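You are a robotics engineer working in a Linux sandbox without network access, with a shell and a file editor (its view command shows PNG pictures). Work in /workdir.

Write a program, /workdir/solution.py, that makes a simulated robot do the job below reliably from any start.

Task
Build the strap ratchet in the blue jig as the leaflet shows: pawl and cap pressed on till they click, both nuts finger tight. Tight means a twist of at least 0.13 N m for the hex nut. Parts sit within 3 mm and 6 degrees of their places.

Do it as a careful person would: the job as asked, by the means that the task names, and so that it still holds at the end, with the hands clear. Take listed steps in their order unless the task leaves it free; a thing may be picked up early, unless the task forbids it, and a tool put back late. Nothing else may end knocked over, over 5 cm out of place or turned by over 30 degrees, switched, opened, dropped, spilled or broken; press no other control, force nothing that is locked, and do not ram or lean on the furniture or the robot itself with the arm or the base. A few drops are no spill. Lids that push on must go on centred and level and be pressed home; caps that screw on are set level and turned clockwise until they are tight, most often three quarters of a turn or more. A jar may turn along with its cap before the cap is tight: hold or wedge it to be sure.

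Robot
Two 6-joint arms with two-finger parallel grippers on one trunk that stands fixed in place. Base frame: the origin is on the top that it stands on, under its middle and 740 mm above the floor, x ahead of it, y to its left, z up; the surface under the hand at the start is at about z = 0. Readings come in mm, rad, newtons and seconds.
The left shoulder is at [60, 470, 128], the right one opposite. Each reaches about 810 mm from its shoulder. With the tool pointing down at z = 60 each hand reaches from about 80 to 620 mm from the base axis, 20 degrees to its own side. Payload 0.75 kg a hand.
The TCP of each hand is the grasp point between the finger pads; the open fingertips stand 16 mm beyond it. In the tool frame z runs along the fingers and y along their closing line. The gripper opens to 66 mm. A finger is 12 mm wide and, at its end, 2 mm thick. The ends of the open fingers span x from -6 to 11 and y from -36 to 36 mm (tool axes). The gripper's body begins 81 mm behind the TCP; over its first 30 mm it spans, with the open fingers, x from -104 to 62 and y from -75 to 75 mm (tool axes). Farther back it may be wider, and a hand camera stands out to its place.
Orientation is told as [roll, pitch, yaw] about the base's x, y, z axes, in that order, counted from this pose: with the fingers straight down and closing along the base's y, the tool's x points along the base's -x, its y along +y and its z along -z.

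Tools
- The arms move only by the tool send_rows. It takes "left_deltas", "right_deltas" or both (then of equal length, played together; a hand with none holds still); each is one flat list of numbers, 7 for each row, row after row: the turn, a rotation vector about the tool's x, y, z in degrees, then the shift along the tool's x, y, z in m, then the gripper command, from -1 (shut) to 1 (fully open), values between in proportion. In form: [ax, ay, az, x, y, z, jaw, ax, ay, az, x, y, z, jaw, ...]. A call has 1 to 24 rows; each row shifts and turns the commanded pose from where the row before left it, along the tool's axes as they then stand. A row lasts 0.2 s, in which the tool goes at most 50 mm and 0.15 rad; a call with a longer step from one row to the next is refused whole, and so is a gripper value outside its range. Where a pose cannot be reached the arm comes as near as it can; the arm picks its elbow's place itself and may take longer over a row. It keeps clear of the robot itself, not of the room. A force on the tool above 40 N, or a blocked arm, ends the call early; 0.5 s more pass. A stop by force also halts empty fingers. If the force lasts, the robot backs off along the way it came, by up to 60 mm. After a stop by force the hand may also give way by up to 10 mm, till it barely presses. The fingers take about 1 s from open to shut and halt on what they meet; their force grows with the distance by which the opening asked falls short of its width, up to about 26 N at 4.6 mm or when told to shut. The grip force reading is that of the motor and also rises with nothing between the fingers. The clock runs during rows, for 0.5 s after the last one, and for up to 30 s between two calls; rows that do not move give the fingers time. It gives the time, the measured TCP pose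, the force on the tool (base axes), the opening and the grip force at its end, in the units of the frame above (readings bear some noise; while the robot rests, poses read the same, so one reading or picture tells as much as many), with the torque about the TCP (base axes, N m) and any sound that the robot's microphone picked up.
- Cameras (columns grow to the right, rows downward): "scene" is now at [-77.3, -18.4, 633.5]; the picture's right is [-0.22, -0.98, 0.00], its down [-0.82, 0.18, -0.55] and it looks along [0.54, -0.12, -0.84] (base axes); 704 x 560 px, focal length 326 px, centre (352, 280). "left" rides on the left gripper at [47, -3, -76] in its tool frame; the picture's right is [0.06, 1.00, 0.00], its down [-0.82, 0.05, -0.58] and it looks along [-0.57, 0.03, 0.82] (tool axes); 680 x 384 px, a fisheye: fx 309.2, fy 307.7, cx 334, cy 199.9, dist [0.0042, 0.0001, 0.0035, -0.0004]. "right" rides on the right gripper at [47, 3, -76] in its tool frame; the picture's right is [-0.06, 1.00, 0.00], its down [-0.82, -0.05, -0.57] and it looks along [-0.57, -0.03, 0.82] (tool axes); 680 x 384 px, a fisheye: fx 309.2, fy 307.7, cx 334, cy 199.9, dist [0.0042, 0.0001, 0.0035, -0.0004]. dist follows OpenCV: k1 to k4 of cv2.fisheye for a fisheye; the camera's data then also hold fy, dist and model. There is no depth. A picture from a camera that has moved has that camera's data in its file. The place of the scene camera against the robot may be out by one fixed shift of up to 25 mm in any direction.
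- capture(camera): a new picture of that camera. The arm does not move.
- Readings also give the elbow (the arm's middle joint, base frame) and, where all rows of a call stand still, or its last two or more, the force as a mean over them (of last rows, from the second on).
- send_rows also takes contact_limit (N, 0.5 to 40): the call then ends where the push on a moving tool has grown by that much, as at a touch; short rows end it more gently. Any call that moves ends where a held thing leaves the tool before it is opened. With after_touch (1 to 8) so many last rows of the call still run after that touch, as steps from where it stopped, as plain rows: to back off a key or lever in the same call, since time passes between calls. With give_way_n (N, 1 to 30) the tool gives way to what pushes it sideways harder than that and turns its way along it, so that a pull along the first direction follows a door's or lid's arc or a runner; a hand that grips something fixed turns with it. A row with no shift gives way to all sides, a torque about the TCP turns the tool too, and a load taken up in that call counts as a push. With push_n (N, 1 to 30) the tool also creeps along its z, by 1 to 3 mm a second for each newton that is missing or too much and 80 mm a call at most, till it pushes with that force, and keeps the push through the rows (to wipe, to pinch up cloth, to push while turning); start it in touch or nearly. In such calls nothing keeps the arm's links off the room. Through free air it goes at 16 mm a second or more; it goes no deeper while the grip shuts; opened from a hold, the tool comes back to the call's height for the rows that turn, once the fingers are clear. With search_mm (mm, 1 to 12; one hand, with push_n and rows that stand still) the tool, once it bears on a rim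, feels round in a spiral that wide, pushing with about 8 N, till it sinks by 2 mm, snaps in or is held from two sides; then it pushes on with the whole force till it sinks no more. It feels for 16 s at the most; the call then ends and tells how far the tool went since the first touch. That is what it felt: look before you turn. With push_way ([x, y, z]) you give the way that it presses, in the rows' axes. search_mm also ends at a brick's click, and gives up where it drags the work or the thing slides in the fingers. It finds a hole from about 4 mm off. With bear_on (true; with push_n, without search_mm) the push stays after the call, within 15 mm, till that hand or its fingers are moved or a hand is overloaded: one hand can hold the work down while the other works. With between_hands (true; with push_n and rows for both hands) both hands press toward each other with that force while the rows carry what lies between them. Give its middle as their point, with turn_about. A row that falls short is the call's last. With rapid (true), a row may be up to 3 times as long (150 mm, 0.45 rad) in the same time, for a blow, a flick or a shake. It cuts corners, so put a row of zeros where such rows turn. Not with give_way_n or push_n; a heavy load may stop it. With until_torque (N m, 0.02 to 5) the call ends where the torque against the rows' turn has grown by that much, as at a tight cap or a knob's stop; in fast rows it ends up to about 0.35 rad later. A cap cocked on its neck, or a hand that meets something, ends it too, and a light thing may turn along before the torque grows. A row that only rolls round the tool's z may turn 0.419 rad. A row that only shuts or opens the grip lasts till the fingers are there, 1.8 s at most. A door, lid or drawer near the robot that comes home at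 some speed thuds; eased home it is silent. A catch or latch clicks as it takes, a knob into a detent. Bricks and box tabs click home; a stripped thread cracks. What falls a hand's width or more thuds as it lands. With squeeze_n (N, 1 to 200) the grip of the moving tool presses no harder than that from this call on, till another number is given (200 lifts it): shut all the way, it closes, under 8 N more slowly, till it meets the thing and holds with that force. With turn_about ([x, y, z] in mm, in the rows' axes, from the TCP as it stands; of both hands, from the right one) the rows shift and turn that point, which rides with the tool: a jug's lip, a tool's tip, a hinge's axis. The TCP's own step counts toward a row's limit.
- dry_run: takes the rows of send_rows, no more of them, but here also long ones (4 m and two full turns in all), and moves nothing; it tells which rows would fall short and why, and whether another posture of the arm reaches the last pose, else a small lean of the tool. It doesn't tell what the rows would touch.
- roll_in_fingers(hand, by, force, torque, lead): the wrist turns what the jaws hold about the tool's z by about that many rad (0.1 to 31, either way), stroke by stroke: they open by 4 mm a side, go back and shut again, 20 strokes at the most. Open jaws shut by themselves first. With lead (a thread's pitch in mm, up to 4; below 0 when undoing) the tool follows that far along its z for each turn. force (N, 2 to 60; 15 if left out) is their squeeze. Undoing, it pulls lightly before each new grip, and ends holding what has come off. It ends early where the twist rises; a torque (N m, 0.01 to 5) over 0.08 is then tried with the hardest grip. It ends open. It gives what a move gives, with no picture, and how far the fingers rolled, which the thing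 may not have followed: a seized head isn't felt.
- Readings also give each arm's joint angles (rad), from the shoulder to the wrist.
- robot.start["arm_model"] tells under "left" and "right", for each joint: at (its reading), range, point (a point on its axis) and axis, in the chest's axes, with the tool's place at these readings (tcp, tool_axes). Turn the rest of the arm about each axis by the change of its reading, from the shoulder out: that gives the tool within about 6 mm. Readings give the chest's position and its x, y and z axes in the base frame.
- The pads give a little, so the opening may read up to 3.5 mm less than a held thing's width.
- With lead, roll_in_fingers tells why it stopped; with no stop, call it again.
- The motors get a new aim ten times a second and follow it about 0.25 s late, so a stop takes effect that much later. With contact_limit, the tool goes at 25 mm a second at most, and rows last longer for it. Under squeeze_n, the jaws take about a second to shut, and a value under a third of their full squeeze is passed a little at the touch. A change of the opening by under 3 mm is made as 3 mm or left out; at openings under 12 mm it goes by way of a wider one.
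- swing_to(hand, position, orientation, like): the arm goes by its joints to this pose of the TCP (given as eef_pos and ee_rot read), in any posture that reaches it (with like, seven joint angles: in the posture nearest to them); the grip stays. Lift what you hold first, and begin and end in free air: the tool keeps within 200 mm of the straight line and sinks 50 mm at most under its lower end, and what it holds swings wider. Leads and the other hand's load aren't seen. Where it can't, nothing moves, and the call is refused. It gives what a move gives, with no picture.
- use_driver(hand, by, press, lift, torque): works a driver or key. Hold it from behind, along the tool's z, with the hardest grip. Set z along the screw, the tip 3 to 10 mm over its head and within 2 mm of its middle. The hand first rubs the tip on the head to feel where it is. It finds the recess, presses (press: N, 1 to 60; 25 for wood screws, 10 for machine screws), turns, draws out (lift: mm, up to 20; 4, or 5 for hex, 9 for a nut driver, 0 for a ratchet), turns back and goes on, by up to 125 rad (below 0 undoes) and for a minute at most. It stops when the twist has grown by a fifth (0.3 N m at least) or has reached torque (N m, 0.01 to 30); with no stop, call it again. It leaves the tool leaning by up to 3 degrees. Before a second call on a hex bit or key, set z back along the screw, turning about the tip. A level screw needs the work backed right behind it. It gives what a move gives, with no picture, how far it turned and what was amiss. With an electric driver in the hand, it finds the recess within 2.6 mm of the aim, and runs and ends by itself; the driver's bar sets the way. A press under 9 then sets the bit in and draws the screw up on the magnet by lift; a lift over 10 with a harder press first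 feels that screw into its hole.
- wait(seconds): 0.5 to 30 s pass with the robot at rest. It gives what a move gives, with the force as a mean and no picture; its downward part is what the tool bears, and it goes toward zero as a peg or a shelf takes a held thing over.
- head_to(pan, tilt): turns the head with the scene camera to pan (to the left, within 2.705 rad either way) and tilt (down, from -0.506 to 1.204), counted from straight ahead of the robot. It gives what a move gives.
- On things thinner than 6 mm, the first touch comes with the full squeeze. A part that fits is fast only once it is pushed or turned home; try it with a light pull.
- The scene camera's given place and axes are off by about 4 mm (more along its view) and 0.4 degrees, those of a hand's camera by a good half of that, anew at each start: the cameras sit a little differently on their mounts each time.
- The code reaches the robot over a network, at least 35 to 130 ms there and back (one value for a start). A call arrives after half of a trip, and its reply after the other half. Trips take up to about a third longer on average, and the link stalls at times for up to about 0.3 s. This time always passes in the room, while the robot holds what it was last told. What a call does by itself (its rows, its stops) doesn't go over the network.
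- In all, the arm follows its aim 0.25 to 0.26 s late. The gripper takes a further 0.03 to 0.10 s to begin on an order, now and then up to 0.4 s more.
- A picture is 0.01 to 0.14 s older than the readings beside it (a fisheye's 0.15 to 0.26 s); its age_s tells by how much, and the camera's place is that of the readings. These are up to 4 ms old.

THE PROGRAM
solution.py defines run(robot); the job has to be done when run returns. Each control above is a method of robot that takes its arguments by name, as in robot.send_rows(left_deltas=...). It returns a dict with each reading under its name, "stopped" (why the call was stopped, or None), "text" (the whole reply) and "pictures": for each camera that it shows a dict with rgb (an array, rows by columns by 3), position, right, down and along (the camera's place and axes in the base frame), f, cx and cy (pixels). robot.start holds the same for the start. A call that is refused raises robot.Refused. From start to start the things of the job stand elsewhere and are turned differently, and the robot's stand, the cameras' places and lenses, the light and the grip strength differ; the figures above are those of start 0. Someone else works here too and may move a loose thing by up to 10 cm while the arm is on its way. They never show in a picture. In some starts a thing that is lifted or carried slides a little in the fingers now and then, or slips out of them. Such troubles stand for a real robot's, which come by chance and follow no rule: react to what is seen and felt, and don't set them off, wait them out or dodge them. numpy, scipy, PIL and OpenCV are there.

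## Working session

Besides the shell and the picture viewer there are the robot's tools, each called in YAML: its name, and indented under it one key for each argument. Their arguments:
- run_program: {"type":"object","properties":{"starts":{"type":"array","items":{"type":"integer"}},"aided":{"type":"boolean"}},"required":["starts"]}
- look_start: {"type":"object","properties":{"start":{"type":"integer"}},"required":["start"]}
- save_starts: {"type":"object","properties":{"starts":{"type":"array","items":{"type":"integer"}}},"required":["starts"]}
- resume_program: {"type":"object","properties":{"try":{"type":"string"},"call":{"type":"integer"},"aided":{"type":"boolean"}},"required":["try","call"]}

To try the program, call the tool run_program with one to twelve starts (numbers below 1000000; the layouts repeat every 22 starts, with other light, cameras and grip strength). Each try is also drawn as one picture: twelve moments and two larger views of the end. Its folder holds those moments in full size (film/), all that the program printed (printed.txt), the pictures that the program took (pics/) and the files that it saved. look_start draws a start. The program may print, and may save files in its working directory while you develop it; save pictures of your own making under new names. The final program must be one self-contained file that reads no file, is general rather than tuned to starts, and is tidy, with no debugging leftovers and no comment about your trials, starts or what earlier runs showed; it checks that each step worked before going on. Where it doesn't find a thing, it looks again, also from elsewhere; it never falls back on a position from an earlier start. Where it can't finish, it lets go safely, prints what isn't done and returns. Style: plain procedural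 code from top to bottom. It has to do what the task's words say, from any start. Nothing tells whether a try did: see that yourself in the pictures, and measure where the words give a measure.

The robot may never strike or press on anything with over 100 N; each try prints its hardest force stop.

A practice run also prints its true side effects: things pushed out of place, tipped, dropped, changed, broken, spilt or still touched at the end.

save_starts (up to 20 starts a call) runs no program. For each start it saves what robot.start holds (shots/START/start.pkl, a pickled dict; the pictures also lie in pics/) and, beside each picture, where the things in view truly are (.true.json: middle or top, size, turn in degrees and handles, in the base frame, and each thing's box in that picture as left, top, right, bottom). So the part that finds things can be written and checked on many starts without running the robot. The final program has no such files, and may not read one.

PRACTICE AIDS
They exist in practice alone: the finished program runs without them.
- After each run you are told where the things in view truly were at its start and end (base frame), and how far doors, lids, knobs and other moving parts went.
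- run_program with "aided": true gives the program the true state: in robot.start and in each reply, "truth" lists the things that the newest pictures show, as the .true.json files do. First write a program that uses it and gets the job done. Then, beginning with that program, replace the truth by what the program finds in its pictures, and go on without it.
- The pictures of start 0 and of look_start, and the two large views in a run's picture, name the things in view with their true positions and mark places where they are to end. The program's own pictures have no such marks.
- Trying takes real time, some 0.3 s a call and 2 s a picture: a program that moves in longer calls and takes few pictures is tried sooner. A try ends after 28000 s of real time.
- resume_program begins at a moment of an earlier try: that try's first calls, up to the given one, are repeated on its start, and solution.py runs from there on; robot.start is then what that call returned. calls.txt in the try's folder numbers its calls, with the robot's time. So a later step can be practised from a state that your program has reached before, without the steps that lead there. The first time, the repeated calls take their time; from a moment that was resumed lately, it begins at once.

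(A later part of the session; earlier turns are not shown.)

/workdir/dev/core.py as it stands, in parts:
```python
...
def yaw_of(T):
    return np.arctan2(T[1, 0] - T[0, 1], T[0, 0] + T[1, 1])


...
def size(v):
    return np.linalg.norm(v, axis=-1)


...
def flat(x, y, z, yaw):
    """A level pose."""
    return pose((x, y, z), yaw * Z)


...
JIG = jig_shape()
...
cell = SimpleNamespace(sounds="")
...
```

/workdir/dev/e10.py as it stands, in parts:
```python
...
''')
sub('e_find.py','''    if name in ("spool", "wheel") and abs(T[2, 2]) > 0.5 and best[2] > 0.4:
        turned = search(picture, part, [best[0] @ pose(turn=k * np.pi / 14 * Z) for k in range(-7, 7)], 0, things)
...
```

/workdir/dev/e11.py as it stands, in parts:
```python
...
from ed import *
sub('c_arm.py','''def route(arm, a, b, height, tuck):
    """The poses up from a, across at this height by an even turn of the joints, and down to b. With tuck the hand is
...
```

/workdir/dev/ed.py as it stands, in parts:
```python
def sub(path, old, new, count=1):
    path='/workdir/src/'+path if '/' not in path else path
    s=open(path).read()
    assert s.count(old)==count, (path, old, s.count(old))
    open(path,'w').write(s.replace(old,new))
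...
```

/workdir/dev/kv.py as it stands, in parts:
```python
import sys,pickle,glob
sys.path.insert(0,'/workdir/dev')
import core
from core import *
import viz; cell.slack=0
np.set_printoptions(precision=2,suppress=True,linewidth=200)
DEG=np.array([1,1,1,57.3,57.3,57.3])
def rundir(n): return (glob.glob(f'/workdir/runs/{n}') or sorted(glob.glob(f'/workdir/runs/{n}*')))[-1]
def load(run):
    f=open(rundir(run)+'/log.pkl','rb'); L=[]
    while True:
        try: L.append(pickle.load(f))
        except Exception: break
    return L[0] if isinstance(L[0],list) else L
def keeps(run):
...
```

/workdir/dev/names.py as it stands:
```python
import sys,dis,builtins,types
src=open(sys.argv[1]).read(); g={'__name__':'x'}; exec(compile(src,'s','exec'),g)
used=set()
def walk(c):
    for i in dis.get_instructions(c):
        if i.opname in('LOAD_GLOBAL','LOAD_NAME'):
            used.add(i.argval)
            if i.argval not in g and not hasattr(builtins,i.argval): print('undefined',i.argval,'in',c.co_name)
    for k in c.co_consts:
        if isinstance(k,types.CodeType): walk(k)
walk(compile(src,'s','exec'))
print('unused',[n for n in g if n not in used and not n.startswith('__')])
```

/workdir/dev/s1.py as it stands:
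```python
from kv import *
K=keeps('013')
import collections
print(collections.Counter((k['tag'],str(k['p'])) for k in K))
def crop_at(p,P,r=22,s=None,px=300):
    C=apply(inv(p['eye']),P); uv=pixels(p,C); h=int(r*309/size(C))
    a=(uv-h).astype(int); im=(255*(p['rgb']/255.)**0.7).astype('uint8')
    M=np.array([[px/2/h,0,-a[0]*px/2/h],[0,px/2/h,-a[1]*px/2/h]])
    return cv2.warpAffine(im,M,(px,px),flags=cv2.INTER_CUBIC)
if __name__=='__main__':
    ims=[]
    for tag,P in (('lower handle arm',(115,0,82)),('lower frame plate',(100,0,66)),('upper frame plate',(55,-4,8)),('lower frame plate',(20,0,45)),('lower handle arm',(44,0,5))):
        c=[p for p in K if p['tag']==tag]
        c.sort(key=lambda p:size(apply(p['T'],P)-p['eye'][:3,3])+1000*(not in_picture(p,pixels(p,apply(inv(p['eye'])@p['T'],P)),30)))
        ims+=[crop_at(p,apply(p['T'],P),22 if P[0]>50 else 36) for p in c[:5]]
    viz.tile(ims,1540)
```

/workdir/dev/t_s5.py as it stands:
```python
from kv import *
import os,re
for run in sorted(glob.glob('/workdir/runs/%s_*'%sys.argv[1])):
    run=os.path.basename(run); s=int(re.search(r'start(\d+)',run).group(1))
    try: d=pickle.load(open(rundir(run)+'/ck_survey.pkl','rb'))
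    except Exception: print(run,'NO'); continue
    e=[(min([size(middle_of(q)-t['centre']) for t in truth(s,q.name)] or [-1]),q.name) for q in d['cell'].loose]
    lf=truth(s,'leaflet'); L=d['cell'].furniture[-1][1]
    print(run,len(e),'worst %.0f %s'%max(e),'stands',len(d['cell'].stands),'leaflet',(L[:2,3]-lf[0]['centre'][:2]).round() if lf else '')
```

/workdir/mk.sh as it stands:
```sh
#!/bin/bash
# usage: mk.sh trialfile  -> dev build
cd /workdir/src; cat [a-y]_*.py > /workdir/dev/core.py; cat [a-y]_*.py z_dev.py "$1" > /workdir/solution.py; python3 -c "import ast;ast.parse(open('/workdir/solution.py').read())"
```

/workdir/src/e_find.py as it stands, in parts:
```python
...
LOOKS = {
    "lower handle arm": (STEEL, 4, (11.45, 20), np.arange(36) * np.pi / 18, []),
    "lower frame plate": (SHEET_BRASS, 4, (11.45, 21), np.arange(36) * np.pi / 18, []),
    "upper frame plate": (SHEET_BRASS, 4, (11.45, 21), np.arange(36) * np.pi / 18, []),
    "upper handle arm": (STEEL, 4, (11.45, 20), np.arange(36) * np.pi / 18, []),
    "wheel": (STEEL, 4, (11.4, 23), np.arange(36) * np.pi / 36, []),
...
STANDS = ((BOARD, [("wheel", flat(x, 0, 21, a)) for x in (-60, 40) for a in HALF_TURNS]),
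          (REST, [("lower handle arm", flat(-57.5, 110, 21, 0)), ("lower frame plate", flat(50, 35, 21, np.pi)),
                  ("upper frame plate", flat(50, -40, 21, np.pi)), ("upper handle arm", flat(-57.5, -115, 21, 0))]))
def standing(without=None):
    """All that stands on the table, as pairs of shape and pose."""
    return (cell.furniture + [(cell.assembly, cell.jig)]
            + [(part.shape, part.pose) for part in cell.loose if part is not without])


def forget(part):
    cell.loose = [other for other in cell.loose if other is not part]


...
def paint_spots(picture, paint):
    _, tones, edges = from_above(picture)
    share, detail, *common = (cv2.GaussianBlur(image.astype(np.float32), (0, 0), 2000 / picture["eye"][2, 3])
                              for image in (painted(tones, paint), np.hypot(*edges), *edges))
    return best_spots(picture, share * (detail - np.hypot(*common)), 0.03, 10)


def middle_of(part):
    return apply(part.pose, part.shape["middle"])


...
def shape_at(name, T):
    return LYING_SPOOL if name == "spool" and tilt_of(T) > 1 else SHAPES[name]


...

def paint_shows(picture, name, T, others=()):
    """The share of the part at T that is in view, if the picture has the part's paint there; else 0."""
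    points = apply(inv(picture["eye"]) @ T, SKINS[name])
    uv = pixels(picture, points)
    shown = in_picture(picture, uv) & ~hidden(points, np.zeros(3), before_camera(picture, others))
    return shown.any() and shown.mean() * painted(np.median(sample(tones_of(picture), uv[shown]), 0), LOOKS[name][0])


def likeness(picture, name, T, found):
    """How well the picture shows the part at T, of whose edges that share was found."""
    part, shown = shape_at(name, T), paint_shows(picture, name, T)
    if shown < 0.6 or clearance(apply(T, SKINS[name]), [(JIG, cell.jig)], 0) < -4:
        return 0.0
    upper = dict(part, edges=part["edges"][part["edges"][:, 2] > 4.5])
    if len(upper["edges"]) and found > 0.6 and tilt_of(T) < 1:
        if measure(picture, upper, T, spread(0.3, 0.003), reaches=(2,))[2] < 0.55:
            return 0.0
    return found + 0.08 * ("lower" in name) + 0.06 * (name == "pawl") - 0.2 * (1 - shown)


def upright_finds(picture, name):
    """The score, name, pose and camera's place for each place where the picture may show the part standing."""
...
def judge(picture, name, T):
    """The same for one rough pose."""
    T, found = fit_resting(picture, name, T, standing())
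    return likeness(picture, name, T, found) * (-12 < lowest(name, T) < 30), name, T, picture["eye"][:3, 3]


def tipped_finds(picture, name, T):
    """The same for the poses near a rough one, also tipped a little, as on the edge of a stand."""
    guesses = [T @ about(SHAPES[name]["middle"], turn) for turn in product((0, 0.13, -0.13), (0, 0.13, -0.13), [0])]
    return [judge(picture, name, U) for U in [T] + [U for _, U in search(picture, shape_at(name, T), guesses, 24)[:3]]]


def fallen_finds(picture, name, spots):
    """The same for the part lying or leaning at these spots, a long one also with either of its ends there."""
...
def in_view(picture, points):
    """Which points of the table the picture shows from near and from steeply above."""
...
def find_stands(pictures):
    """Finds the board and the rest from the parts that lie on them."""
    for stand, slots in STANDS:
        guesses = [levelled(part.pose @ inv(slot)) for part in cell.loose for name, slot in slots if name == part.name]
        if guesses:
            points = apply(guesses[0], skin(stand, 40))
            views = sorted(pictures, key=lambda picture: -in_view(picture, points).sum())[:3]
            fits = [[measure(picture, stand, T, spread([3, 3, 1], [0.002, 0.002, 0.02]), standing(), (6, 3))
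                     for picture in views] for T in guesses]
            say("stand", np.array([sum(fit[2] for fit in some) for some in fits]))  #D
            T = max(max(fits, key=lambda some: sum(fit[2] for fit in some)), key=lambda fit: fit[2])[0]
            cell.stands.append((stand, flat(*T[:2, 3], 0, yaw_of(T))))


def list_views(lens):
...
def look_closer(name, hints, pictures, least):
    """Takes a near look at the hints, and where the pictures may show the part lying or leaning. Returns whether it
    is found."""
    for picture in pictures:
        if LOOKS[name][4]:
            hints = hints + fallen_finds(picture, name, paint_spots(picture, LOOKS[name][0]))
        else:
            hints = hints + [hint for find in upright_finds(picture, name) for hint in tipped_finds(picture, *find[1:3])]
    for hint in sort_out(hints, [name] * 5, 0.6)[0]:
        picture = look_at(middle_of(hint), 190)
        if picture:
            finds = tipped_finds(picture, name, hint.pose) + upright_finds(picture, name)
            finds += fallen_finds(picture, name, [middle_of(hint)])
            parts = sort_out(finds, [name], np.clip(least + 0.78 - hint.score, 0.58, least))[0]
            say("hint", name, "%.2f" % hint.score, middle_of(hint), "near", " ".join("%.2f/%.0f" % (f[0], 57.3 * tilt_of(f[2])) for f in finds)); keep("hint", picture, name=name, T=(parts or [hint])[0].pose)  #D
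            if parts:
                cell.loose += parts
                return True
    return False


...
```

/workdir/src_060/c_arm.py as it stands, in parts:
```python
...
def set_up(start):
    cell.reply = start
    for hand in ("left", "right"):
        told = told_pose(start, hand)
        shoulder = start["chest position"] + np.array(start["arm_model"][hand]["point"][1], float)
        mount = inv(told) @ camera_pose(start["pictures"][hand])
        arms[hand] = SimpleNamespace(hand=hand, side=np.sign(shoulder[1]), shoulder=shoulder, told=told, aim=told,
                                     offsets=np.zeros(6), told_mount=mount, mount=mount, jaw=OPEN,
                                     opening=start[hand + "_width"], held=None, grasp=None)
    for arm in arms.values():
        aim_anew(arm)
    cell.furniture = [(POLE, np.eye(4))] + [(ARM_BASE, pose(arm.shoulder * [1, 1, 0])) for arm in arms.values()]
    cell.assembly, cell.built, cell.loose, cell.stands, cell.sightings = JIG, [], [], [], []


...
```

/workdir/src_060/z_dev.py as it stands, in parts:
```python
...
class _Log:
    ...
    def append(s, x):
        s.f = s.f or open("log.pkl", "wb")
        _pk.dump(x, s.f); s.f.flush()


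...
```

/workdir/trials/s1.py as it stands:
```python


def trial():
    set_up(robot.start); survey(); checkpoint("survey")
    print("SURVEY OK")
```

View /tmp/m.png

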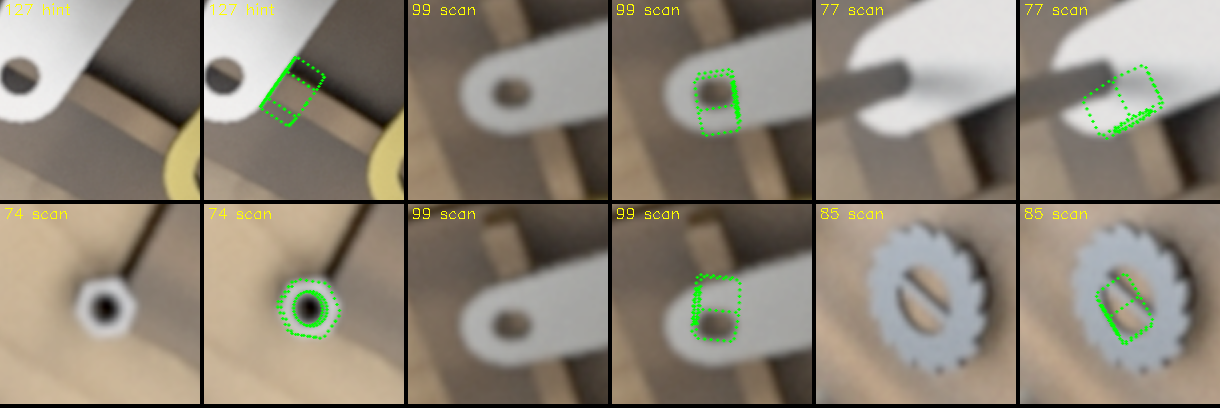

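```bash
cd /workdir && python3 - <<'E'
import sys; sys.path.insert(0,'/workdir/dev')
from ed import *
sub('e_find.py','''    part, shown = shape_at(name, T), paint_shows(picture, name, T)
''','''    part, shown = shape_at(name, T), paint_shows(picture, name, T, standing())
''')
sub('e_find.py','''def paint_shows(picture, name, T, others=()):''','''def paint_shows(picture, name, T, others):''')
sub('e_find.py','''    """Takes a near look at the hints, and where the pictures may show the part lying or leaning. Returns whether it
    is found."""
    for picture in pictures:
        if LOOKS[name][4]:
            hints = hints + fallen_finds(picture, name, paint_spots(picture, LOOKS[name][0]))
        else:
            hints = hints + [hint for find in upright_finds(picture, name) for hint in tipped_finds(picture, *find[1:3])]
''','''    """Takes a near look at the hints, and where the pictures may show the part lying, leaning or on its stand.
    Returns whether it is found."""
    slots = [T @ slot for stand, T in cell.stands for kind, places in STANDS if kind is stand
             for meant, slot in places if meant == name]
    for picture in pictures:
        if LOOKS[name][4]:
            hints = hints + fallen_finds(picture, name, paint_spots(picture, LOOKS[name][0]))
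        else:
            rough = [find[2] for find in upright_finds(picture, name)]
            rough += [T for T in slots if in_view(picture, T[None, :3, 3])[0]]
            hints = hints + [hint for T in rough for hint in tipped_finds(picture, name, T)]
''')
E
./mk.sh /workdir/trials/s1.py; cd dev; python3 t_s6.py | head -5; cat > t_s7.py <<'E'
from kv import *
import os,re
core.say=lambda *a:None; core.keep=lambda *a,**k:None; core.DEG=DEG
for run,n,name in (('061_start118',123,'lower frame plate'),('061_start120',122,'lower frame plate'),('061_start113',122,'upper handle arm')):
    d=pickle.load(open(rundir(run)+'/ck_survey.pkl','rb')); cell.__dict__.update(d['cell'].__dict__); cell.slack=0
    q=[q for q in cell.loose if q.name==name][0]; forget(q)
    K=[p for p in keeps(run) if p['tag'] in('scan','sight') and p['n']<n]
    core.look_at=lambda P,d: print('  look at',P.round(),'true',middle_of(q).round())
    look_closer(name,[],K,0.78); print(run)
# near scores of all accepted hints, old vs new
for run in sorted(glob.glob('/workdir/runs/06[01]_*')+glob.glob('/workdir/runs/053_*')):
    run=os.path.basename(run)
    try: d=pickle.load(open(rundir(run)+'/ck_survey.pkl','rb'))
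    except Exception: continue
    for p in keeps(run):
        if p['tag']=='hint' and p['n']<=d['n']:
            cell.__dict__.update(d['cell'].__dict__); cell.slack=0
            cell.loose=[q for q in cell.loose if size((q.pose-p['T'])[:3,3])>3]
            print(run,p['name'],'%.2f'%judge(p,p['name'],p['T'])[0],end=' | ')
E
python3 t_s7.py
```

```text
74 0.92 [ 242. -342.   13.] tilt 43 d 455 low 2 stand clear 2
89 0.77 [ 241. -346.   16.] tilt 46 d 357 low 4 stand clear 2
74 0.75 [-51. -42.   4.] tilt 51 d 404 low -8 stand clear 30
87 0.74 [ 247. -347.   17.] tilt 42 d 397 low 5 stand clear -0
85 0.73 [ 244. -342.    8.] tilt 43 d 344 low -3 stand clear -0
061_start118
061_start120
  look at [203. 394.  17.] true [206. 389.  23.]
061_start113
053_start52 grip 1.00 | 053_start52 nut 0.66 | 053_start54 grip 1.00 | 053_start57 lower frame plate 1.01 | 053_start59 pawl 1.00 | 060_start66 grip 0.87 | 060_start70 upper handle arm 0.00 | 060_start72 lower frame plate 0.89 | 060_start74 grip 1.00 | 060_start74 nut 0.90 | 061_start110 grip 0.84 | 061_start113 upper handle arm 0.95 | 061_start118 grip 0.96 | 061_start118 nut 0.48 | 061_start120 grip 1.00 | 
```

```bash
cd /workdir && python3 - <<'E'
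import sys; sys.path.insert(0,'/workdir/dev')
from ed import *
sub('e_find.py','''    slots = [T @ slot for stand, T in cell.stands for kind, places in STANDS if kind is stand
             for meant, slot in places if meant == name]
''','')
sub('e_find.py','''            rough += [T for T in slots if in_view(picture, T[None, :3, 3])[0]]
''','''            rough += [T for meant, T in cell.slots if meant == name and in_view(picture, T[None, :3, 3])[0]]
''')
sub('e_find.py','''            cell.stands.append((stand, flat(*T[:2, 3], 0, yaw_of(T))))
''','''            cell.stands.append((stand, flat(*T[:2, 3], 0, yaw_of(T))))
            cell.slots += [(name, cell.stands[-1][1] @ slot) for name, slot in slots]
''')
sub('c_arm.py','''    cell.assembly, cell.built, cell.loose, cell.stands, cell.sightings = JIG, [], [], [], []
''','''    cell.assembly, cell.built, cell.loose, cell.stands, cell.slots, cell.sightings = JIG, [], [], [], [], []
''')
E
./mk.sh /workdir/trials/s1.py; ./lg.sh 060_start70 30 200 'sweep|hint' 6 | cut -c1-170; cd dev; sed -i 's/^import viz; cell.slack=0$/import viz; cell.slack=0; cell.slots=[]/' kv.py; cat > t_s8.py <<'E'
from kv import *
core.say=lambda *a:None; core.keep=lambda *a,**k:None; core.DEG=DEG
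for run,n,name in (('061_start118',123,'lower frame plate'),('061_start120',122,'lower frame plate'),('060_start70',122,'upper handle arm')):
    d=pickle.load(open(rundir(run)+'/ck_survey.pkl','rb')); cell.__dict__.update(d['cell'].__dict__); cell.slack=0
    cell.slots=[(nm,T@s) for (_,T),(_,sl) in zip(cell.stands,STANDS) for nm,s in sl]
    q=[q for q in cell.loose if q.name==name][0]; forget(q)
    K=[p for p in keeps(run) if p['tag'] in('scan',) and p['n']<n]
    core.look_at=lambda P,d: print('  look at',P.round(),'true',middle_of(q).round())
    look_closer(name,[],K,0.78); print(run)
    for p in keeps(run):
        if p['tag']=='hint' and p['name']==name: print('  near',[round(float(f[0]),2) for f in tipped_finds(p,name,p['T'])], paint_shows(p,name,q.pose,[]), paint_shows(p,name,q.pose,standing()))
E
python3 t_s8.py
```

```text
118 sweep 30 unseen 161 missing ['lower frame plate', 'upper handle arm'] lower h 0.85 upper f 0.97 wheel 0.95 wheel 0.91 spool 0.96 grip 0.95 sleeve 0.98 pawl 
120 hint upper handle arm 0.62 [222.19 260.8 21.08] near 0.38/0 0.56/10 0.57/10 0.61/18 0.00/0
138 sweep 6 unseen 455 missing [] lower f 0.85 upper h 0.99
061_start118
  look at [289. 258.  61.] true [287. 258.  60.]
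061_start120
  look at [222. 261.  21.] true [222. 268.  25.]
060_start70
  near [0.38, 0.56, 0.57, 0.61] 0.8254847645429363 0.8254847645429363
```

```bash
cd /workdir; ./mk.sh /workdir/trials/s1.py; python3 dev/names.py solution.py
```

```text
unused ['_os', 'restore', 'final_run']
```

run_program:
  starts: [118,121,122,123,124,125,126,127,128,129,130,131]
  aided: true

```text
start 118: the program ran to its end; ended at 358 s after 131 calls; force stops 0; side effects: none; picture: runs/062_start118/film.png
truly, at the start (base frame, mm): slotted spool middle [249.0, -157.0, 49.0], turned -173.0 degrees; lower handle arm middle [400.0, 207.0, 67.0], turned -94.0 degrees; toothed wheel middle [374.0, -372.0, 23.0], turned -79.0 degrees; lower frame plate middle [325.0, 207.0, 59.0], turned -94.0 degrees; spacer sleeve middle [220.0, -86.0, 27.0], turned -81.0 degrees; handle grip middle [445.0, -569.0, 14.0], turned 14.0 degrees; upper frame plate middle [250.0, 213.0, 28.0], turned -94.0 degrees; toothed wheel middle [393.0, -470.0, 23.0], turned -79.0 degrees; upper handle arm middle [176.0, 224.0, 23.0], turned -94.0 degrees; locking pawl middle [42.0, -273.0, 7.0], turned -12.0 degrees; spool cap middle [458.0, -145.0, 7.0], turned 40.0 degrees; hex nut middle [472.0, -73.0, 6.0], turned -64.0 degrees; hex nut middle [247.0, -341.0, 11.0], turned -133.0 degrees; plate rest middle [290.0, 213.0, 11.0], turned -94.0 degrees; leaflet middle [632.0, -63.0, 133.0], turned -87.0 degrees; ratchet parts board middle [385.0, -431.0, 14.0], turned -79.0 degrees
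truly, at the end (base frame, mm): slotted spool middle [249.0, -157.0, 49.0], turned -173.0 degrees; lower handle arm middle [400.0, 207.0, 67.0], turned -94.0 degrees; toothed wheel middle [374.0, -372.0, 23.0], turned -79.0 degrees; lower frame plate middle [325.0, 207.0, 59.0], turned -94.0 degrees; spacer sleeve middle [220.0, -86.0, 27.0], turned -81.0 degrees; handle grip middle [445.0, -569.0, 14.0], turned 14.0 degrees; upper frame plate middle [250.0, 213.0, 28.0], turned -94.0 degrees; toothed wheel middle [393.0, -470.0, 23.0], turned -79.0 degrees; upper handle arm middle [176.0, 224.0, 23.0], turned -94.0 degrees; locking pawl middle [42.0, -273.0, 7.0], turned -12.0 degrees; spool cap middle [458.0, -145.0, 7.0], turned 40.0 degrees; hex nut middle [472.0, -73.0, 6.0], turned -64.0 degrees; hex nut middle [247.0, -341.0, 11.0], turned -133.0 degrees; plate rest middle [290.0, 213.0, 11.0], turned -94.0 degrees; ratchet parts board middle [385.0, -431.0, 14.0], turned -79.0 degrees
1 357s] sweep 1 unseen 830 missing [] lower f 1.03
[131 357s] checkpoint survey
SURVEY OK
[131 357s] end wall 484 cpu 132 rss 209

start 121: the program ran to its end; ended at 233 s after 110 calls; force stops 0; side effects: none; picture: runs/062_start121/film.png
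truly, at the start (base frame, mm): slotted spool middle [96.0, -335.0, 49.0], turned -24.0 degrees; lower handle arm middle [423.0, 243.0, 67.0], turned -98.0 degrees; toothed wheel middle [350.0, -240.0, 23.0], turned -90.0 degrees; lower frame plate middle [348.0, 248.0, 59.0], turned -98.0 degrees; spacer sleeve middle [474.0, -124.0, 27.0], turned -12.0 degrees; handle grip middle [462.0, -45.0, 35.0], turned -13.0 degrees; upper frame plate middle [273.0, 258.0, 28.0], turned -98.0 degrees; toothed wheel middle [350.0, -340.0, 23.0], turned -90.0 degrees; upper handle arm middle [200.0, 274.0, 23.0], turned -98.0 degrees; locking pawl middle [581.0, -283.0, 7.0], turned 178.0 degrees; spool cap middle [231.0, -458.0, 7.0], turned -127.0 degrees; hex nut middle [89.0, -131.0, 6.0], turned 4.0 degrees; hex nut middle [369.0, -470.0, 6.0], turned 159.0 degrees; plate rest middle [313.0, 255.0, 11.0], turned -98.0 degrees; ratchet parts board middle [350.0, -300.0, 14.0], turned -90.0 degrees; leaflet middle [646.0, 54.0, 133.0], turned -96.0 degrees
truly, at the end (base frame, mm): slotted spool middle [96.0, -335.0, 49.0], turned -24.0 degrees; lower handle arm middle [423.0, 243.0, 67.0], turned -98.0 degrees; toothed wheel middle [350.0, -240.0, 23.0], turned -90.0 degrees; lower frame plate middle [348.0, 248.0, 59.0], turned -98.0 degrees; spacer sleeve middle [474.0, -124.0, 27.0], turned -12.0 degrees; handle grip middle [462.0, -45.0, 35.0], turned -13.0 degrees; upper frame plate middle [273.0, 258.0, 28.0], turned -98.0 degrees; toothed wheel middle [350.0, -340.0, 23.0], turned -90.0 degrees; upper handle arm middle [200.0, 274.0, 23.0], turned -98.0 degrees; locking pawl middle [581.0, -283.0, 7.0], turned 178.0 degrees; spool cap middle [231.0, -458.0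, 7.0], turned -127.0 degrees; hex nut middle [89.0, -131.0, 6.0], turned 4.0 degrees; hex nut middle [369.0, -470.0, 6.0], turned 159.0 degrees; ratchet parts board middle [350.0, -300.0, 14.0], turned -90.0 degrees; plate rest middle [313.0, 255.0, 11.0], turned -98.0 degrees
7 1.16 0.81]
[110 233s] stand [2.3  2.29 2.29 2.29]
[110 233s] checkpoint survey
SURVEY OK
[110 233s] end wall 316 cpu 51 rss 206

start 122: the program ran to its end; ended at 196 s after 99 calls; force stops 0; side effects: none; picture: runs/062_start122/film.png
truly, at the start (base frame, mm): slotted spool middle [212.0, -46.0, 49.0], turned 50.0 degrees; lower handle arm middle [463.0, 367.0, 67.0], turned -69.0 degrees; toothed wheel middle [336.0, -195.0, 23.0], turned -92.0 degrees; lower frame plate middle [395.0, 335.0, 59.0], turned -69.0 degrees; spacer sleeve middle [473.0, -15.0, 27.0], turned -24.0 degrees; handle grip middle [535.0, -407.0, 35.0], turned -33.0 degrees; upper frame plate middle [325.0, 309.0, 28.0], turned -69.0 degrees; toothed wheel middle [333.0, -295.0, 23.0], turned -92.0 degrees; upper handle arm middle [253.0, 287.0, 23.0], turned -69.0 degrees; locking pawl middle [502.0, -132.0, 7.0], turned -131.0 degrees; spool cap middle [114.0, -114.0, 7.0], turned -165.0 degrees; hex nut middle [319.0, -446.0, 6.0], turned 70.0 degrees; hex nut middle [464.0, -78.0, 6.0], turned -20.0 degrees; ratchet parts board middle [334.0, -255.0, 14.0], turned -92.0 degrees; plate rest middle [361.0, 326.0, 11.0], turned -69.0 degrees; leaflet middle [659.0, 93.0, 133.0], turned -89.0 degrees
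truly, at the end (base frame, mm): slotted spool middle [212.0, -46.0, 49.0], turned 50.0 degrees; lower handle arm middle [463.0, 367.0, 67.0], turned -69.0 degrees; toothed wheel middle [336.0, -195.0, 23.0], turned -92.0 degrees; lower frame plate middle [395.0, 335.0, 59.0], turned -69.0 degrees; spacer sleeve middle [473.0, -15.0, 27.0], turned -24.0 degrees; handle grip middle [535.0, -407.0, 35.0], turned -33.0 degrees; upper frame plate middle [325.0, 309.0, 28.0], turned -69.0 degrees; toothed wheel middle [333.0, -295.0, 23.0], turned -92.0 degrees; upper handle arm middle [253.0, 287.0, 23.0], turned -69.0 degrees; locking pawl middle [502.0, -132.0, 7.0], turned -131.0 degrees; spool cap middle [114.0, -114.0, 7.0], turned -165.0 degrees; hex nut middle [319.0, -446.0, 6.0], turned 70.0 degrees; hex nut middle [464.0, -78.0, 6.0], turned -20.0 degrees; plate rest middle [361.0, 326.0, 11.0], turned -69.0 degrees; ratchet parts board middle [334.0, -255.0, 14.0], turned -92.0 degrees
2.53 1.18 0.74]
[99 196s] stand [2.37 2.39 2.45 2.45]
[99 196s] checkpoint survey
SURVEY OK
[99 196s] end wall 289 cpu 45 rss 209

start 123: the program ran to its end; ended at 172 s after 91 calls; force stops 0; side effects: none; picture: runs/062_start123/film.png
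truly, at the start (base frame, mm): slotted spool middle [152.0, -15.0, 49.0], turned -168.0 degrees; lower handle arm middle [464.0, 324.0, 67.0], turned -85.0 degrees; toothed wheel middle [357.0, -159.0, 23.0], turned -83.0 degrees; lower frame plate middle [389.0, 313.0, 59.0], turned -85.0 degrees; handle grip middle [125.0, -200.0, 35.0], turned 48.0 degrees; upper frame plate middle [315.0, 307.0, 28.0], turned -85.0 degrees; toothed wheel middle [369.0, -259.0, 23.0], turned -83.0 degrees; upper handle arm middle [239.0, 306.0, 23.0], turned -85.0 degrees; locking pawl middle [244.0, 4.0, 7.0], turned -50.0 degrees; spool cap middle [120.0, -345.0, 7.0], turned 20.0 degrees; hex nut middle [554.0, -212.0, 6.0], turned 48.0 degrees; hex nut middle [466.0, 27.0, 6.0], turned -159.0 degrees; ratchet parts board middle [364.0, -219.0, 14.0], turned -83.0 degrees; plate rest middle [354.0, 313.0, 11.0], turned -85.0 degrees; leaflet middle [627.0, 72.0, 133.0], turned -89.0 degrees
truly, at the end (base frame, mm): slotted spool middle [152.0, -15.0, 49.0], turned -168.0 degrees; lower handle arm middle [464.0, 324.0, 67.0], turned -85.0 degrees; toothed wheel middle [357.0, -159.0, 23.0], turned -83.0 degrees; lower frame plate middle [389.0, 313.0, 59.0], turned -85.0 degrees; spacer sleeve middle [539.0, -386.0, 27.0], turned -167.0 degrees; handle grip middle [125.0, -200.0, 35.0], turned 48.0 degrees; upper frame plate middle [315.0, 307.0, 28.0], turned -85.0 degrees; toothed wheel middle [369.0, -259.0, 23.0], turned -83.0 degrees; upper handle arm middle [239.0, 306.0, 23.0], turned -85.0 degrees; locking pawl middle [244.0, 4.0, 7.0], turned -50.0 degrees; spool cap middle [120.0, -345.0, 7.0], turned 20.0 degrees; hex nut middle [554.0, -212.0, 6.0], turned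 48.0 degrees; hex nut middle [466.0, 27.0, 6.0], turned -159.0 degrees; ratchet parts board middle [364.0, -219.0, 14.0], turned -83.0 degrees; plate rest middle [354.0, 313.0, 11.0], turned -85.0 degrees
0.9  1.12 2.73]
[91 172s] stand [2.56 2.53 2.54 2.59]
[91 172s] checkpoint survey
SURVEY OK
[91 172s] end wall 272 cpu 46 rss 210

start 124: the program ran to its end; ended at 181 s after 96 calls; force stops 0; side effects: none; picture: runs/062_start124/film.png
truly, at the start (base frame, mm): slotted spool middle [135.0, -36.0, 49.0], turned -56.0 degrees; lower handle arm middle [479.0, 387.0, 67.0], turned -85.0 degrees; toothed wheel middle [350.0, -140.0, 23.0], turned -90.0 degrees; lower frame plate middle [405.0, 374.0, 59.0], turned -85.0 degrees; spacer sleeve middle [222.0, 158.0, 27.0], turned 67.0 degrees; handle grip middle [531.0, -120.0, 35.0], turned -53.0 degrees; upper frame plate middle [330.0, 367.0, 28.0], turned -85.0 degrees; toothed wheel middle [350.0, -240.0, 23.0], turned -90.0 degrees; upper handle arm middle [255.0, 366.0, 23.0], turned -85.0 degrees; locking pawl middle [236.0, -33.0, 7.0], turned -128.0 degrees; spool cap middle [606.0, -225.0, 7.0], turned -169.0 degrees; hex nut middle [206.0, 80.0, 6.0], turned 121.0 degrees; hex nut middle [280.0, -338.0, 6.0], turned -48.0 degrees; ratchet parts board middle [350.0, -200.0, 14.0], turned -90.0 degrees; plate rest middle [370.0, 374.0, 11.0], turned -85.0 degrees; leaflet middle [666.0, 199.0, 133.0], turned -90.0 degrees
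truly, at the end (base frame, mm): slotted spool middle [135.0, -36.0, 49.0], turned -56.0 degrees; lower handle arm middle [479.0, 387.0, 67.0], turned -85.0 degrees; toothed wheel middle [350.0, -140.0, 23.0], turned -90.0 degrees; lower frame plate middle [405.0, 374.0, 59.0], turned -85.0 degrees; spacer sleeve middle [222.0, 158.0, 27.0], turned 67.0 degrees; handle grip middle [531.0, -120.0, 35.0], turned -53.0 degrees; upper frame plate middle [330.0, 367.0, 28.0], turned -85.0 degrees; toothed wheel middle [350.0, -240.0, 23.0], turned -90.0 degrees; upper handle arm middle [255.0, 366.0, 23.0], turned -85.0 degrees; locking pawl middle [236.0, -33.0, 7.0], turned -128.0 degrees; spool cap middle [606.0, -225.0, 7.0], turned -169.0 degrees; hex nut middle [206.0, 80.0, 6.0], turned 121.0 degrees; hex nut middle [280.0, -338.0, 6.0], turned -48.0 degrees; ratchet parts board middle [350.0, -200.0, 14.0], turned -90.0 degrees; plate rest middle [370.0, 374.0, 11.0], turned -85.0 degrees
0.66 0.78 2.95]
[96 180s] stand [2.47 2.41 2.47 2.47]
[96 180s] checkpoint survey
SURVEY OK
[96 180s] end wall 272 cpu 40 rss 209

start 125: the program ran to its end; ended at 282 s after 119 calls; force stops 0; side effects: none; picture: runs/062_start125/film.png
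truly, at the start (base frame, mm): slotted spool middle [60.0, -293.0, 49.0], turned -33.0 degrees; lower handle arm middle [366.0, 273.0, 67.0], turned -89.0 degrees; toothed wheel middle [292.0, -335.0, 23.0], turned -80.0 degrees; lower frame plate middle [291.0, 266.0, 59.0], turned -89.0 degrees; spacer sleeve middle [396.0, -32.0, 27.0], turned -131.0 degrees; handle grip middle [93.0, -137.0, 35.0], turned -28.0 degrees; upper frame plate middle [216.0, 265.0, 28.0], turned -89.0 degrees; toothed wheel middle [310.0, -433.0, 23.0], turned -80.0 degrees; upper handle arm middle [141.0, 269.0, 23.0], turned -89.0 degrees; locking pawl middle [413.0, -254.0, 5.0], turned -13.0 degrees; spool cap middle [131.0, -18.0, 7.0], turned 161.0 degrees; hex nut middle [271.0, -238.0, 6.0], turned 129.0 degrees; hex nut middle [22.0, -174.0, 6.0], turned -160.0 degrees; leaflet middle [569.0, 45.0, 133.0], turned -89.0 degrees; ratchet parts board middle [303.0, -394.0, 14.0], turned -80.0 degrees; plate rest middle [256.0, 269.0, 11.0], turned -89.0 degrees
truly, at the end (base frame, mm): slotted spool middle [60.0, -293.0, 49.0], turned -33.0 degrees; lower handle arm middle [366.0, 273.0, 67.0], turned -89.0 degrees; toothed wheel middle [292.0, -335.0, 23.0], turned -80.0 degrees; lower frame plate middle [291.0, 266.0, 59.0], turned -89.0 degrees; spacer sleeve middle [396.0, -32.0, 27.0], turned -131.0 degrees; handle grip middle [93.0, -137.0, 35.0], turned -28.0 degrees; upper frame plate middle [216.0, 265.0, 28.0], turned -89.0 degrees; toothed wheel middle [310.0, -433.0, 23.0], turned -80.0 degrees; upper handle arm middle [141.0, 269.0, 23.0], turned -89.0 degrees; locking pawl middle [413.0, -254.0, 5.0], turned -13.0 degrees; spool cap middle [131.0, -18.0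, 7.0], turned 161.0 degrees; hex nut middle [271.0, -238.0, 6.0], turned 129.0 degrees; hex nut middle [22.0, -174.0, 6.0], turned -160.0 degrees; ratchet parts board middle [303.0, -394.0, 14.0], turned -80.0 degrees; leaflet middle [569.0, 45.0, 133.0], turned -89.0 degrees; plate rest middle [256.0, 269.0, 11.0], turned -89.0 degrees
0/90 0.92/90 0.00/0 0.88/90 0.44/90 0.55/90 0.60/90
[119 282s] checkpoint survey
SURVEY OK
[119 282s] end wall 356 cpu 63 rss 210

start 126: the program ran to its end; ended at 211 s after 105 calls; force stops 0; side effects: none; picture: runs/062_start126/film.png
truly, at the start (base frame, mm): slotted spool middle [84.0, -282.0, 49.0], turned 69.0 degrees; lower handle arm middle [293.0, 292.0, 67.0], turned -68.0 degrees; toothed wheel middle [300.0, -290.0, 23.0], turned -90.0 degrees; lower frame plate middle [225.0, 259.0, 59.0], turned -68.0 degrees; spacer sleeve middle [212.0, -386.0, 36.0], turned 51.0 degrees; handle grip middle [145.0, -123.0, 35.0], turned -150.0 degrees; upper frame plate middle [155.0, 231.0, 28.0], turned -68.0 degrees; toothed wheel middle [300.0, -390.0, 23.0], turned -90.0 degrees; upper handle arm middle [83.0, 209.0, 23.0], turned -68.0 degrees; locking pawl middle [473.0, -397.0, 7.0], turned -109.0 degrees; spool cap middle [433.0, -159.0, 7.0], turned -106.0 degrees; hex nut middle [192.0, -23.0, 6.0], turned 27.0 degrees; hex nut middle [345.0, -216.0, 6.0], turned 180.0 degrees; ratchet parts board middle [300.0, -350.0, 14.0], turned -90.0 degrees; plate rest middle [191.0, 249.0, 11.0], turned -68.0 degrees; leaflet middle [599.0, -141.0, 133.0], turned -89.0 degrees
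truly, at the end (base frame, mm): slotted spool middle [84.0, -282.0, 49.0], turned 69.0 degrees; lower handle arm middle [293.0, 292.0, 67.0], turned -68.0 degrees; toothed wheel middle [300.0, -290.0, 23.0], turned -90.0 degrees; lower frame plate middle [225.0, 259.0, 59.0], turned -68.0 degrees; spacer sleeve middle [212.0, -386.0, 36.0], turned 51.0 degrees; handle grip middle [145.0, -123.0, 35.0], turned -150.0 degrees; upper frame plate middle [155.0, 231.0, 28.0], turned -68.0 degrees; toothed wheel middle [300.0, -390.0, 23.0], turned -90.0 degrees; upper handle arm middle [83.0, 209.0, 23.0], turned -68.0 degrees; locking pawl middle [473.0, -397.0, 7.0], turned -109.0 degrees; spool cap middle [433.0, -159.0, 7.0], turned -106.0 degrees; hex nut middle [192.0, -23.0, 6.0], turned 27.0 degrees; hex nut middle [345.0, -216.0, 6.0], turned 180.0 degrees; plate rest middle [191.0, 249.0, 11.0], turned -68.0 degrees; ratchet parts board middle [300.0, -350.0, 14.0], turned -90.0 degrees
1 0.9  2.88]
[105 211s] stand [1.85 2.23 2.04 1.71]
[105 211s] checkpoint survey
SURVEY OK
[105 211s] end wall 318 cpu 51 rss 209

start 127: the program ran to its end; ended at 157 s after 81 calls; force stops 0; side effects: none; picture: runs/062_start127/film.png
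truly, at the start (base frame, mm): slotted spool middle [438.0, -43.0, 49.0], turned -127.0 degrees; lower handle arm middle [404.0, 322.0, 67.0], turned -81.0 degrees; toothed wheel middle [350.0, -240.0, 23.0], turned -90.0 degrees; lower frame plate middle [331.0, 306.0, 59.0], turned -81.0 degrees; spacer sleeve middle [260.0, 35.0, 27.0], turned 105.0 degrees; handle grip middle [177.0, -396.0, 35.0], turned -3.0 degrees; upper frame plate middle [257.0, 295.0, 28.0], turned -81.0 degrees; toothed wheel middle [350.0, -340.0, 23.0], turned -90.0 degrees; upper handle arm middle [182.0, 289.0, 23.0], turned -81.0 degrees; locking pawl middle [563.0, -358.0, 7.0], turned 120.0 degrees; spool cap middle [176.0, -323.0, 7.0], turned -126.0 degrees; hex nut middle [265.0, -264.0, 15.0], turned -56.0 degrees; hex nut middle [451.0, 8.0, 6.0], turned 116.0 degrees; plate rest middle [296.0, 304.0, 11.0], turned -81.0 degrees; ratchet parts board middle [350.0, -300.0, 14.0], turned -90.0 degrees; leaflet middle [630.0, -64.0, 133.0], turned -90.0 degrees
truly, at the end (base frame, mm): slotted spool middle [438.0, -43.0, 49.0], turned -127.0 degrees; lower handle arm middle [404.0, 322.0, 67.0], turned -81.0 degrees; toothed wheel middle [350.0, -240.0, 23.0], turned -90.0 degrees; lower frame plate middle [331.0, 306.0, 59.0], turned -81.0 degrees; spacer sleeve middle [260.0, 35.0, 27.0], turned 105.0 degrees; handle grip middle [177.0, -396.0, 35.0], turned -3.0 degrees; upper frame plate middle [257.0, 295.0, 28.0], turned -81.0 degrees; toothed wheel middle [350.0, -340.0, 23.0], turned -90.0 degrees; upper handle arm middle [182.0, 289.0, 23.0], turned -81.0 degrees; locking pawl middle [563.0, -358.0, 7.0], turned 120.0 degrees; spool cap middle [176.0, -323.0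, 7.0], turned -126.0 degrees; hex nut middle [265.0, -264.0, 15.0], turned -56.0 degrees; hex nut middle [451.0, 8.0, 6.0], turned 116.0 degrees; ratchet parts board middle [350.0, -300.0, 14.0], turned -90.0 degrees; plate rest middle [296.0, 304.0, 11.0], turned -81.0 degrees
2.84 0.88 0.56]
[81 157s] stand [2.47 2.47 2.48 2.45]
[81 157s] checkpoint survey
SURVEY OK
[81 157s] end wall 276 cpu 47 rss 206

start 128: the program ran to its end; ended at 301 s after 126 calls; force stops 0; side effects: none; picture: runs/062_start128/film.png
truly, at the start (base frame, mm): slotted spool middle [248.0, -25.0, 49.0], turned 72.0 degrees; lower handle arm middle [348.0, 158.0, 67.0], turned -116.0 degrees; toothed wheel middle [332.0, -350.0, 23.0], turned -89.0 degrees; lower frame plate middle [278.0, 186.0, 59.0], turned -116.0 degrees; spacer sleeve middle [423.0, -418.0, 36.0], turned 48.0 degrees; handle grip middle [580.0, -516.0, 35.0], turned -19.0 degrees; upper frame plate middle [211.0, 219.0, 28.0], turned -116.0 degrees; toothed wheel middle [333.0, -450.0, 23.0], turned -89.0 degrees; upper handle arm middle [146.0, 257.0, 23.0], turned -116.0 degrees; locking pawl middle [472.0, -219.0, 7.0], turned 94.0 degrees; spool cap middle [222.0, -234.0, 7.0], turned -51.0 degrees; hex nut middle [502.0, -156.0, 6.0], turned 132.0 degrees; hex nut middle [207.0, -144.0, 6.0], turned 91.0 degrees; plate rest middle [248.0, 204.0, 11.0], turned -116.0 degrees; ratchet parts board middle [333.0, -410.0, 14.0], turned -89.0 degrees; leaflet middle [656.0, -145.0, 133.0], turned -93.0 degrees
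truly, at the end (base frame, mm): slotted spool middle [248.0, -25.0, 49.0], turned 72.0 degrees; lower handle arm middle [348.0, 158.0, 67.0], turned -116.0 degrees; toothed wheel middle [332.0, -350.0, 23.0], turned -89.0 degrees; lower frame plate middle [278.0, 186.0, 59.0], turned -116.0 degrees; spacer sleeve middle [423.0, -418.0, 36.0], turned 48.0 degrees; handle grip middle [580.0, -516.0, 35.0], turned -19.0 degrees; upper frame plate middle [211.0, 219.0, 28.0], turned -116.0 degrees; toothed wheel middle [333.0, -450.0, 23.0], turned -89.0 degrees; upper handle arm middle [146.0, 257.0, 23.0], turned -116.0 degrees; locking pawl middle [472.0, -219.0, 7.0], turned 94.0 degrees; spool cap middle [222.0, -234.0, 7.0], turned -51.0 degrees; hex nut middle [502.0, -156.0, 6.0], turned 132.0 degrees; hex nut middle [207.0, -144.0, 6.0], turned 91.0 degrees; plate rest middle [248.0, 204.0, 11.0], turned -116.0 degrees; ratchet parts board middle [333.0, -410.0, 14.0], turned -89.0 degrees; leaflet middle [656.0, -145.0, 133.0], turned -93.0 degrees
.85  70.19] near 1.04/0 1.04/0 1.04/0 0.00/0 0.40/0
[126 300s] checkpoint survey
SURVEY OK
[126 300s] end wall 393 cpu 71 rss 218

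start 129: the program ran to its end; ended at 138 s after 80 calls; force stops 0; side effects: none; picture: runs/062_start129/film.png
truly, at the start (base frame, mm): slotted spool middle [258.0, -252.0, 58.0], turned 35.0 degrees; lower handle arm middle [460.0, 362.0, 67.0], turned -109.0 degrees; toothed wheel middle [360.0, -104.0, 23.0], turned -91.0 degrees; lower frame plate middle [387.0, 381.0, 59.0], turned -109.0 degrees; spacer sleeve middle [251.0, 29.0, 27.0], turned -60.0 degrees; handle grip middle [296.0, -192.0, 44.0], turned 130.0 degrees; upper frame plate middle [316.0, 405.0, 28.0], turned -109.0 degrees; toothed wheel middle [358.0, -204.0, 23.0], turned -91.0 degrees; upper handle arm middle [247.0, 434.0, 23.0], turned -109.0 degrees; locking pawl middle [498.0, 81.0, 7.0], turned -16.0 degrees; spool cap middle [196.0, 44.0, 7.0], turned 49.0 degrees; hex nut middle [421.0, -310.0, 6.0], turned 171.0 degrees; hex nut middle [66.0, -75.0, 6.0], turned -174.0 degrees; plate rest middle [355.0, 395.0, 11.0], turned -109.0 degrees; ratchet parts board middle [359.0, -164.0, 14.0], turned -91.0 degrees; leaflet middle [657.0, 95.0, 133.0], turned -87.0 degrees
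truly, at the end (base frame, mm): slotted spool middle [258.0, -252.0, 58.0], turned 35.0 degrees; lower handle arm middle [460.0, 362.0, 67.0], turned -109.0 degrees; toothed wheel middle [360.0, -104.0, 23.0], turned -91.0 degrees; lower frame plate middle [387.0, 381.0, 59.0], turned -109.0 degrees; spacer sleeve middle [251.0, 29.0, 27.0], turned -60.0 degrees; handle grip middle [296.0, -192.0, 44.0], turned 130.0 degrees; upper frame plate middle [316.0, 405.0, 28.0], turned -109.0 degrees; toothed wheel middle [358.0, -204.0, 23.0], turned -91.0 degrees; upper handle arm middle [247.0, 434.0, 23.0], turned -109.0 degrees; locking pawl middle [498.0, 81.0, 7.0], turned -16.0 degrees; spool cap middle [196.0, 44.0, 7.0], turned 49.0 degrees; hex nut middle [421.0, -310.0, 6.0], turned 171.0 degrees; hex nut middle [66.0, -75.0, 6.0], turned -174.0 degrees; plate rest middle [355.0, 395.0, 11.0], turned -109.0 degrees
0.42 0.56 2.92]
[80 138s] stand [2.19 2.19 2.18 2.19]
[80 138s] checkpoint survey
SURVEY OK
[80 138s] end wall 237 cpu 43 rss 209

start 130: the program ran to its end; ended at 138 s after 78 calls; force stops 0; side effects: none; picture: runs/062_start130/film.png
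truly, at the start (base frame, mm): slotted spool middle [70.0, -105.0, 49.0], turned -63.0 degrees; lower handle arm middle [457.0, 336.0, 67.0], turned -82.0 degrees; toothed wheel middle [365.0, -237.0, 23.0], turned -91.0 degrees; lower frame plate middle [384.0, 320.0, 59.0], turned -82.0 degrees; spacer sleeve middle [453.0, 92.0, 27.0], turned 158.0 degrees; handle grip middle [525.0, -154.0, 35.0], turned 67.0 degrees; upper frame plate middle [309.0, 310.0, 28.0], turned -82.0 degrees; toothed wheel middle [363.0, -337.0, 23.0], turned -91.0 degrees; upper handle arm middle [234.0, 305.0, 23.0], turned -82.0 degrees; locking pawl middle [469.0, -27.0, 7.0], turned 85.0 degrees; spool cap middle [231.0, -19.0, 7.0], turned -55.0 degrees; hex nut middle [417.0, -224.0, 15.0], turned 146.0 degrees; hex nut middle [589.0, -262.0, 6.0], turned 100.0 degrees; ratchet parts board middle [363.0, -297.0, 14.0], turned -91.0 degrees; plate rest middle [349.0, 318.0, 11.0], turned -82.0 degrees; leaflet middle [660.0, 83.0, 133.0], turned -91.0 degrees
truly, at the end (base frame, mm): slotted spool middle [70.0, -105.0, 49.0], turned -63.0 degrees; lower handle arm middle [457.0, 336.0, 67.0], turned -82.0 degrees; toothed wheel middle [365.0, -237.0, 23.0], turned -91.0 degrees; lower frame plate middle [384.0, 320.0, 59.0], turned -82.0 degrees; spacer sleeve middle [453.0, 92.0, 27.0], turned 158.0 degrees; handle grip middle [525.0, -154.0, 35.0], turned 67.0 degrees; upper frame plate middle [309.0, 310.0, 28.0], turned -82.0 degrees; toothed wheel middle [363.0, -337.0, 23.0], turned -91.0 degrees; upper handle arm middle [234.0, 305.0, 23.0], turned -82.0 degrees; locking pawl middle [469.0, -27.0, 7.0], turned 85.0 degrees; spool cap middle [231.0, -19.0, 7.0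], turned -55.0 degrees; hex nut middle [417.0, -224.0, 15.0], turned 146.0 degrees; hex nut middle [589.0, -262.0, 6.0], turned 100.0 degrees; plate rest middle [349.0, 318.0, 11.0], turned -82.0 degrees; ratchet parts board middle [363.0, -297.0, 14.0], turned -91.0 degrees
2.88 1.18 0.92]
[78 138s] stand [2.43 2.45 2.42 2.4 ]
[78 138s] checkpoint survey
SURVEY OK
[78 138s] end wall 258 cpu 45 rss 209

start 131: the program ran to its end; ended at 160 s after 84 calls; force stops 0; side effects: none; picture: runs/062_start131/film.png
truly, at the start (base frame, mm): slotted spool middle [268.0, -78.0, 49.0], turned 161.0 degrees; lower handle arm middle [443.0, 325.0, 67.0], turned -97.0 degrees; toothed wheel middle [350.0, -140.0, 23.0], turned -90.0 degrees; lower frame plate middle [368.0, 329.0, 59.0], turned -97.0 degrees; spacer sleeve middle [446.0, 56.0, 27.0], turned 88.0 degrees; handle grip middle [630.0, -300.0, 35.0], turned 53.0 degrees; upper frame plate middle [294.0, 338.0, 28.0], turned -97.0 degrees; toothed wheel middle [350.0, -240.0, 23.0], turned -90.0 degrees; upper handle arm middle [220.0, 353.0, 23.0], turned -97.0 degrees; locking pawl middle [187.0, -244.0, 7.0], turned -168.0 degrees; spool cap middle [176.0, -361.0, 7.0], turned -48.0 degrees; hex nut middle [503.0, -1.0, 6.0], turned -146.0 degrees; hex nut middle [249.0, 25.0, 6.0], turned 57.0 degrees; ratchet parts board middle [350.0, -200.0, 14.0], turned -90.0 degrees; plate rest middle [334.0, 336.0, 11.0], turned -97.0 degrees; leaflet middle [650.0, 189.0, 133.0], turned -87.0 degrees
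truly, at the end (base frame, mm): slotted spool middle [268.0, -78.0, 49.0], turned 161.0 degrees; lower handle arm middle [443.0, 325.0, 67.0], turned -97.0 degrees; toothed wheel middle [350.0, -140.0, 23.0], turned -90.0 degrees; lower frame plate middle [368.0, 329.0, 59.0], turned -97.0 degrees; spacer sleeve middle [446.0, 56.0, 27.0], turned 88.0 degrees; handle grip middle [630.0, -300.0, 35.0], turned 53.0 degrees; upper frame plate middle [294.0, 338.0, 28.0], turned -97.0 degrees; toothed wheel middle [350.0, -240.0, 23.0], turned -90.0 degrees; upper handle arm middle [220.0, 353.0, 23.0], turned -97.0 degrees; locking pawl middle [187.0, -244.0, 7.0], turned -168.0 degrees; spool cap middle [176.0, -361.0, 7.0], turned -48.0 degrees; hex nut middle [503.0, -1.0, 6.0], turned -146.0 degrees; hex nut middle [249.0, 25.0, 6.0], turned 57.0 degrees; plate rest middle [334.0, 336.0, 11.0], turned -97.0 degrees
0.53 0.65 2.92]
[84 159s] stand [2.43 2.51 2.42 2.52]
[84 159s] checkpoint survey
SURVEY OK
[84 159s] end wall 261 cpu 43 rss 210
```

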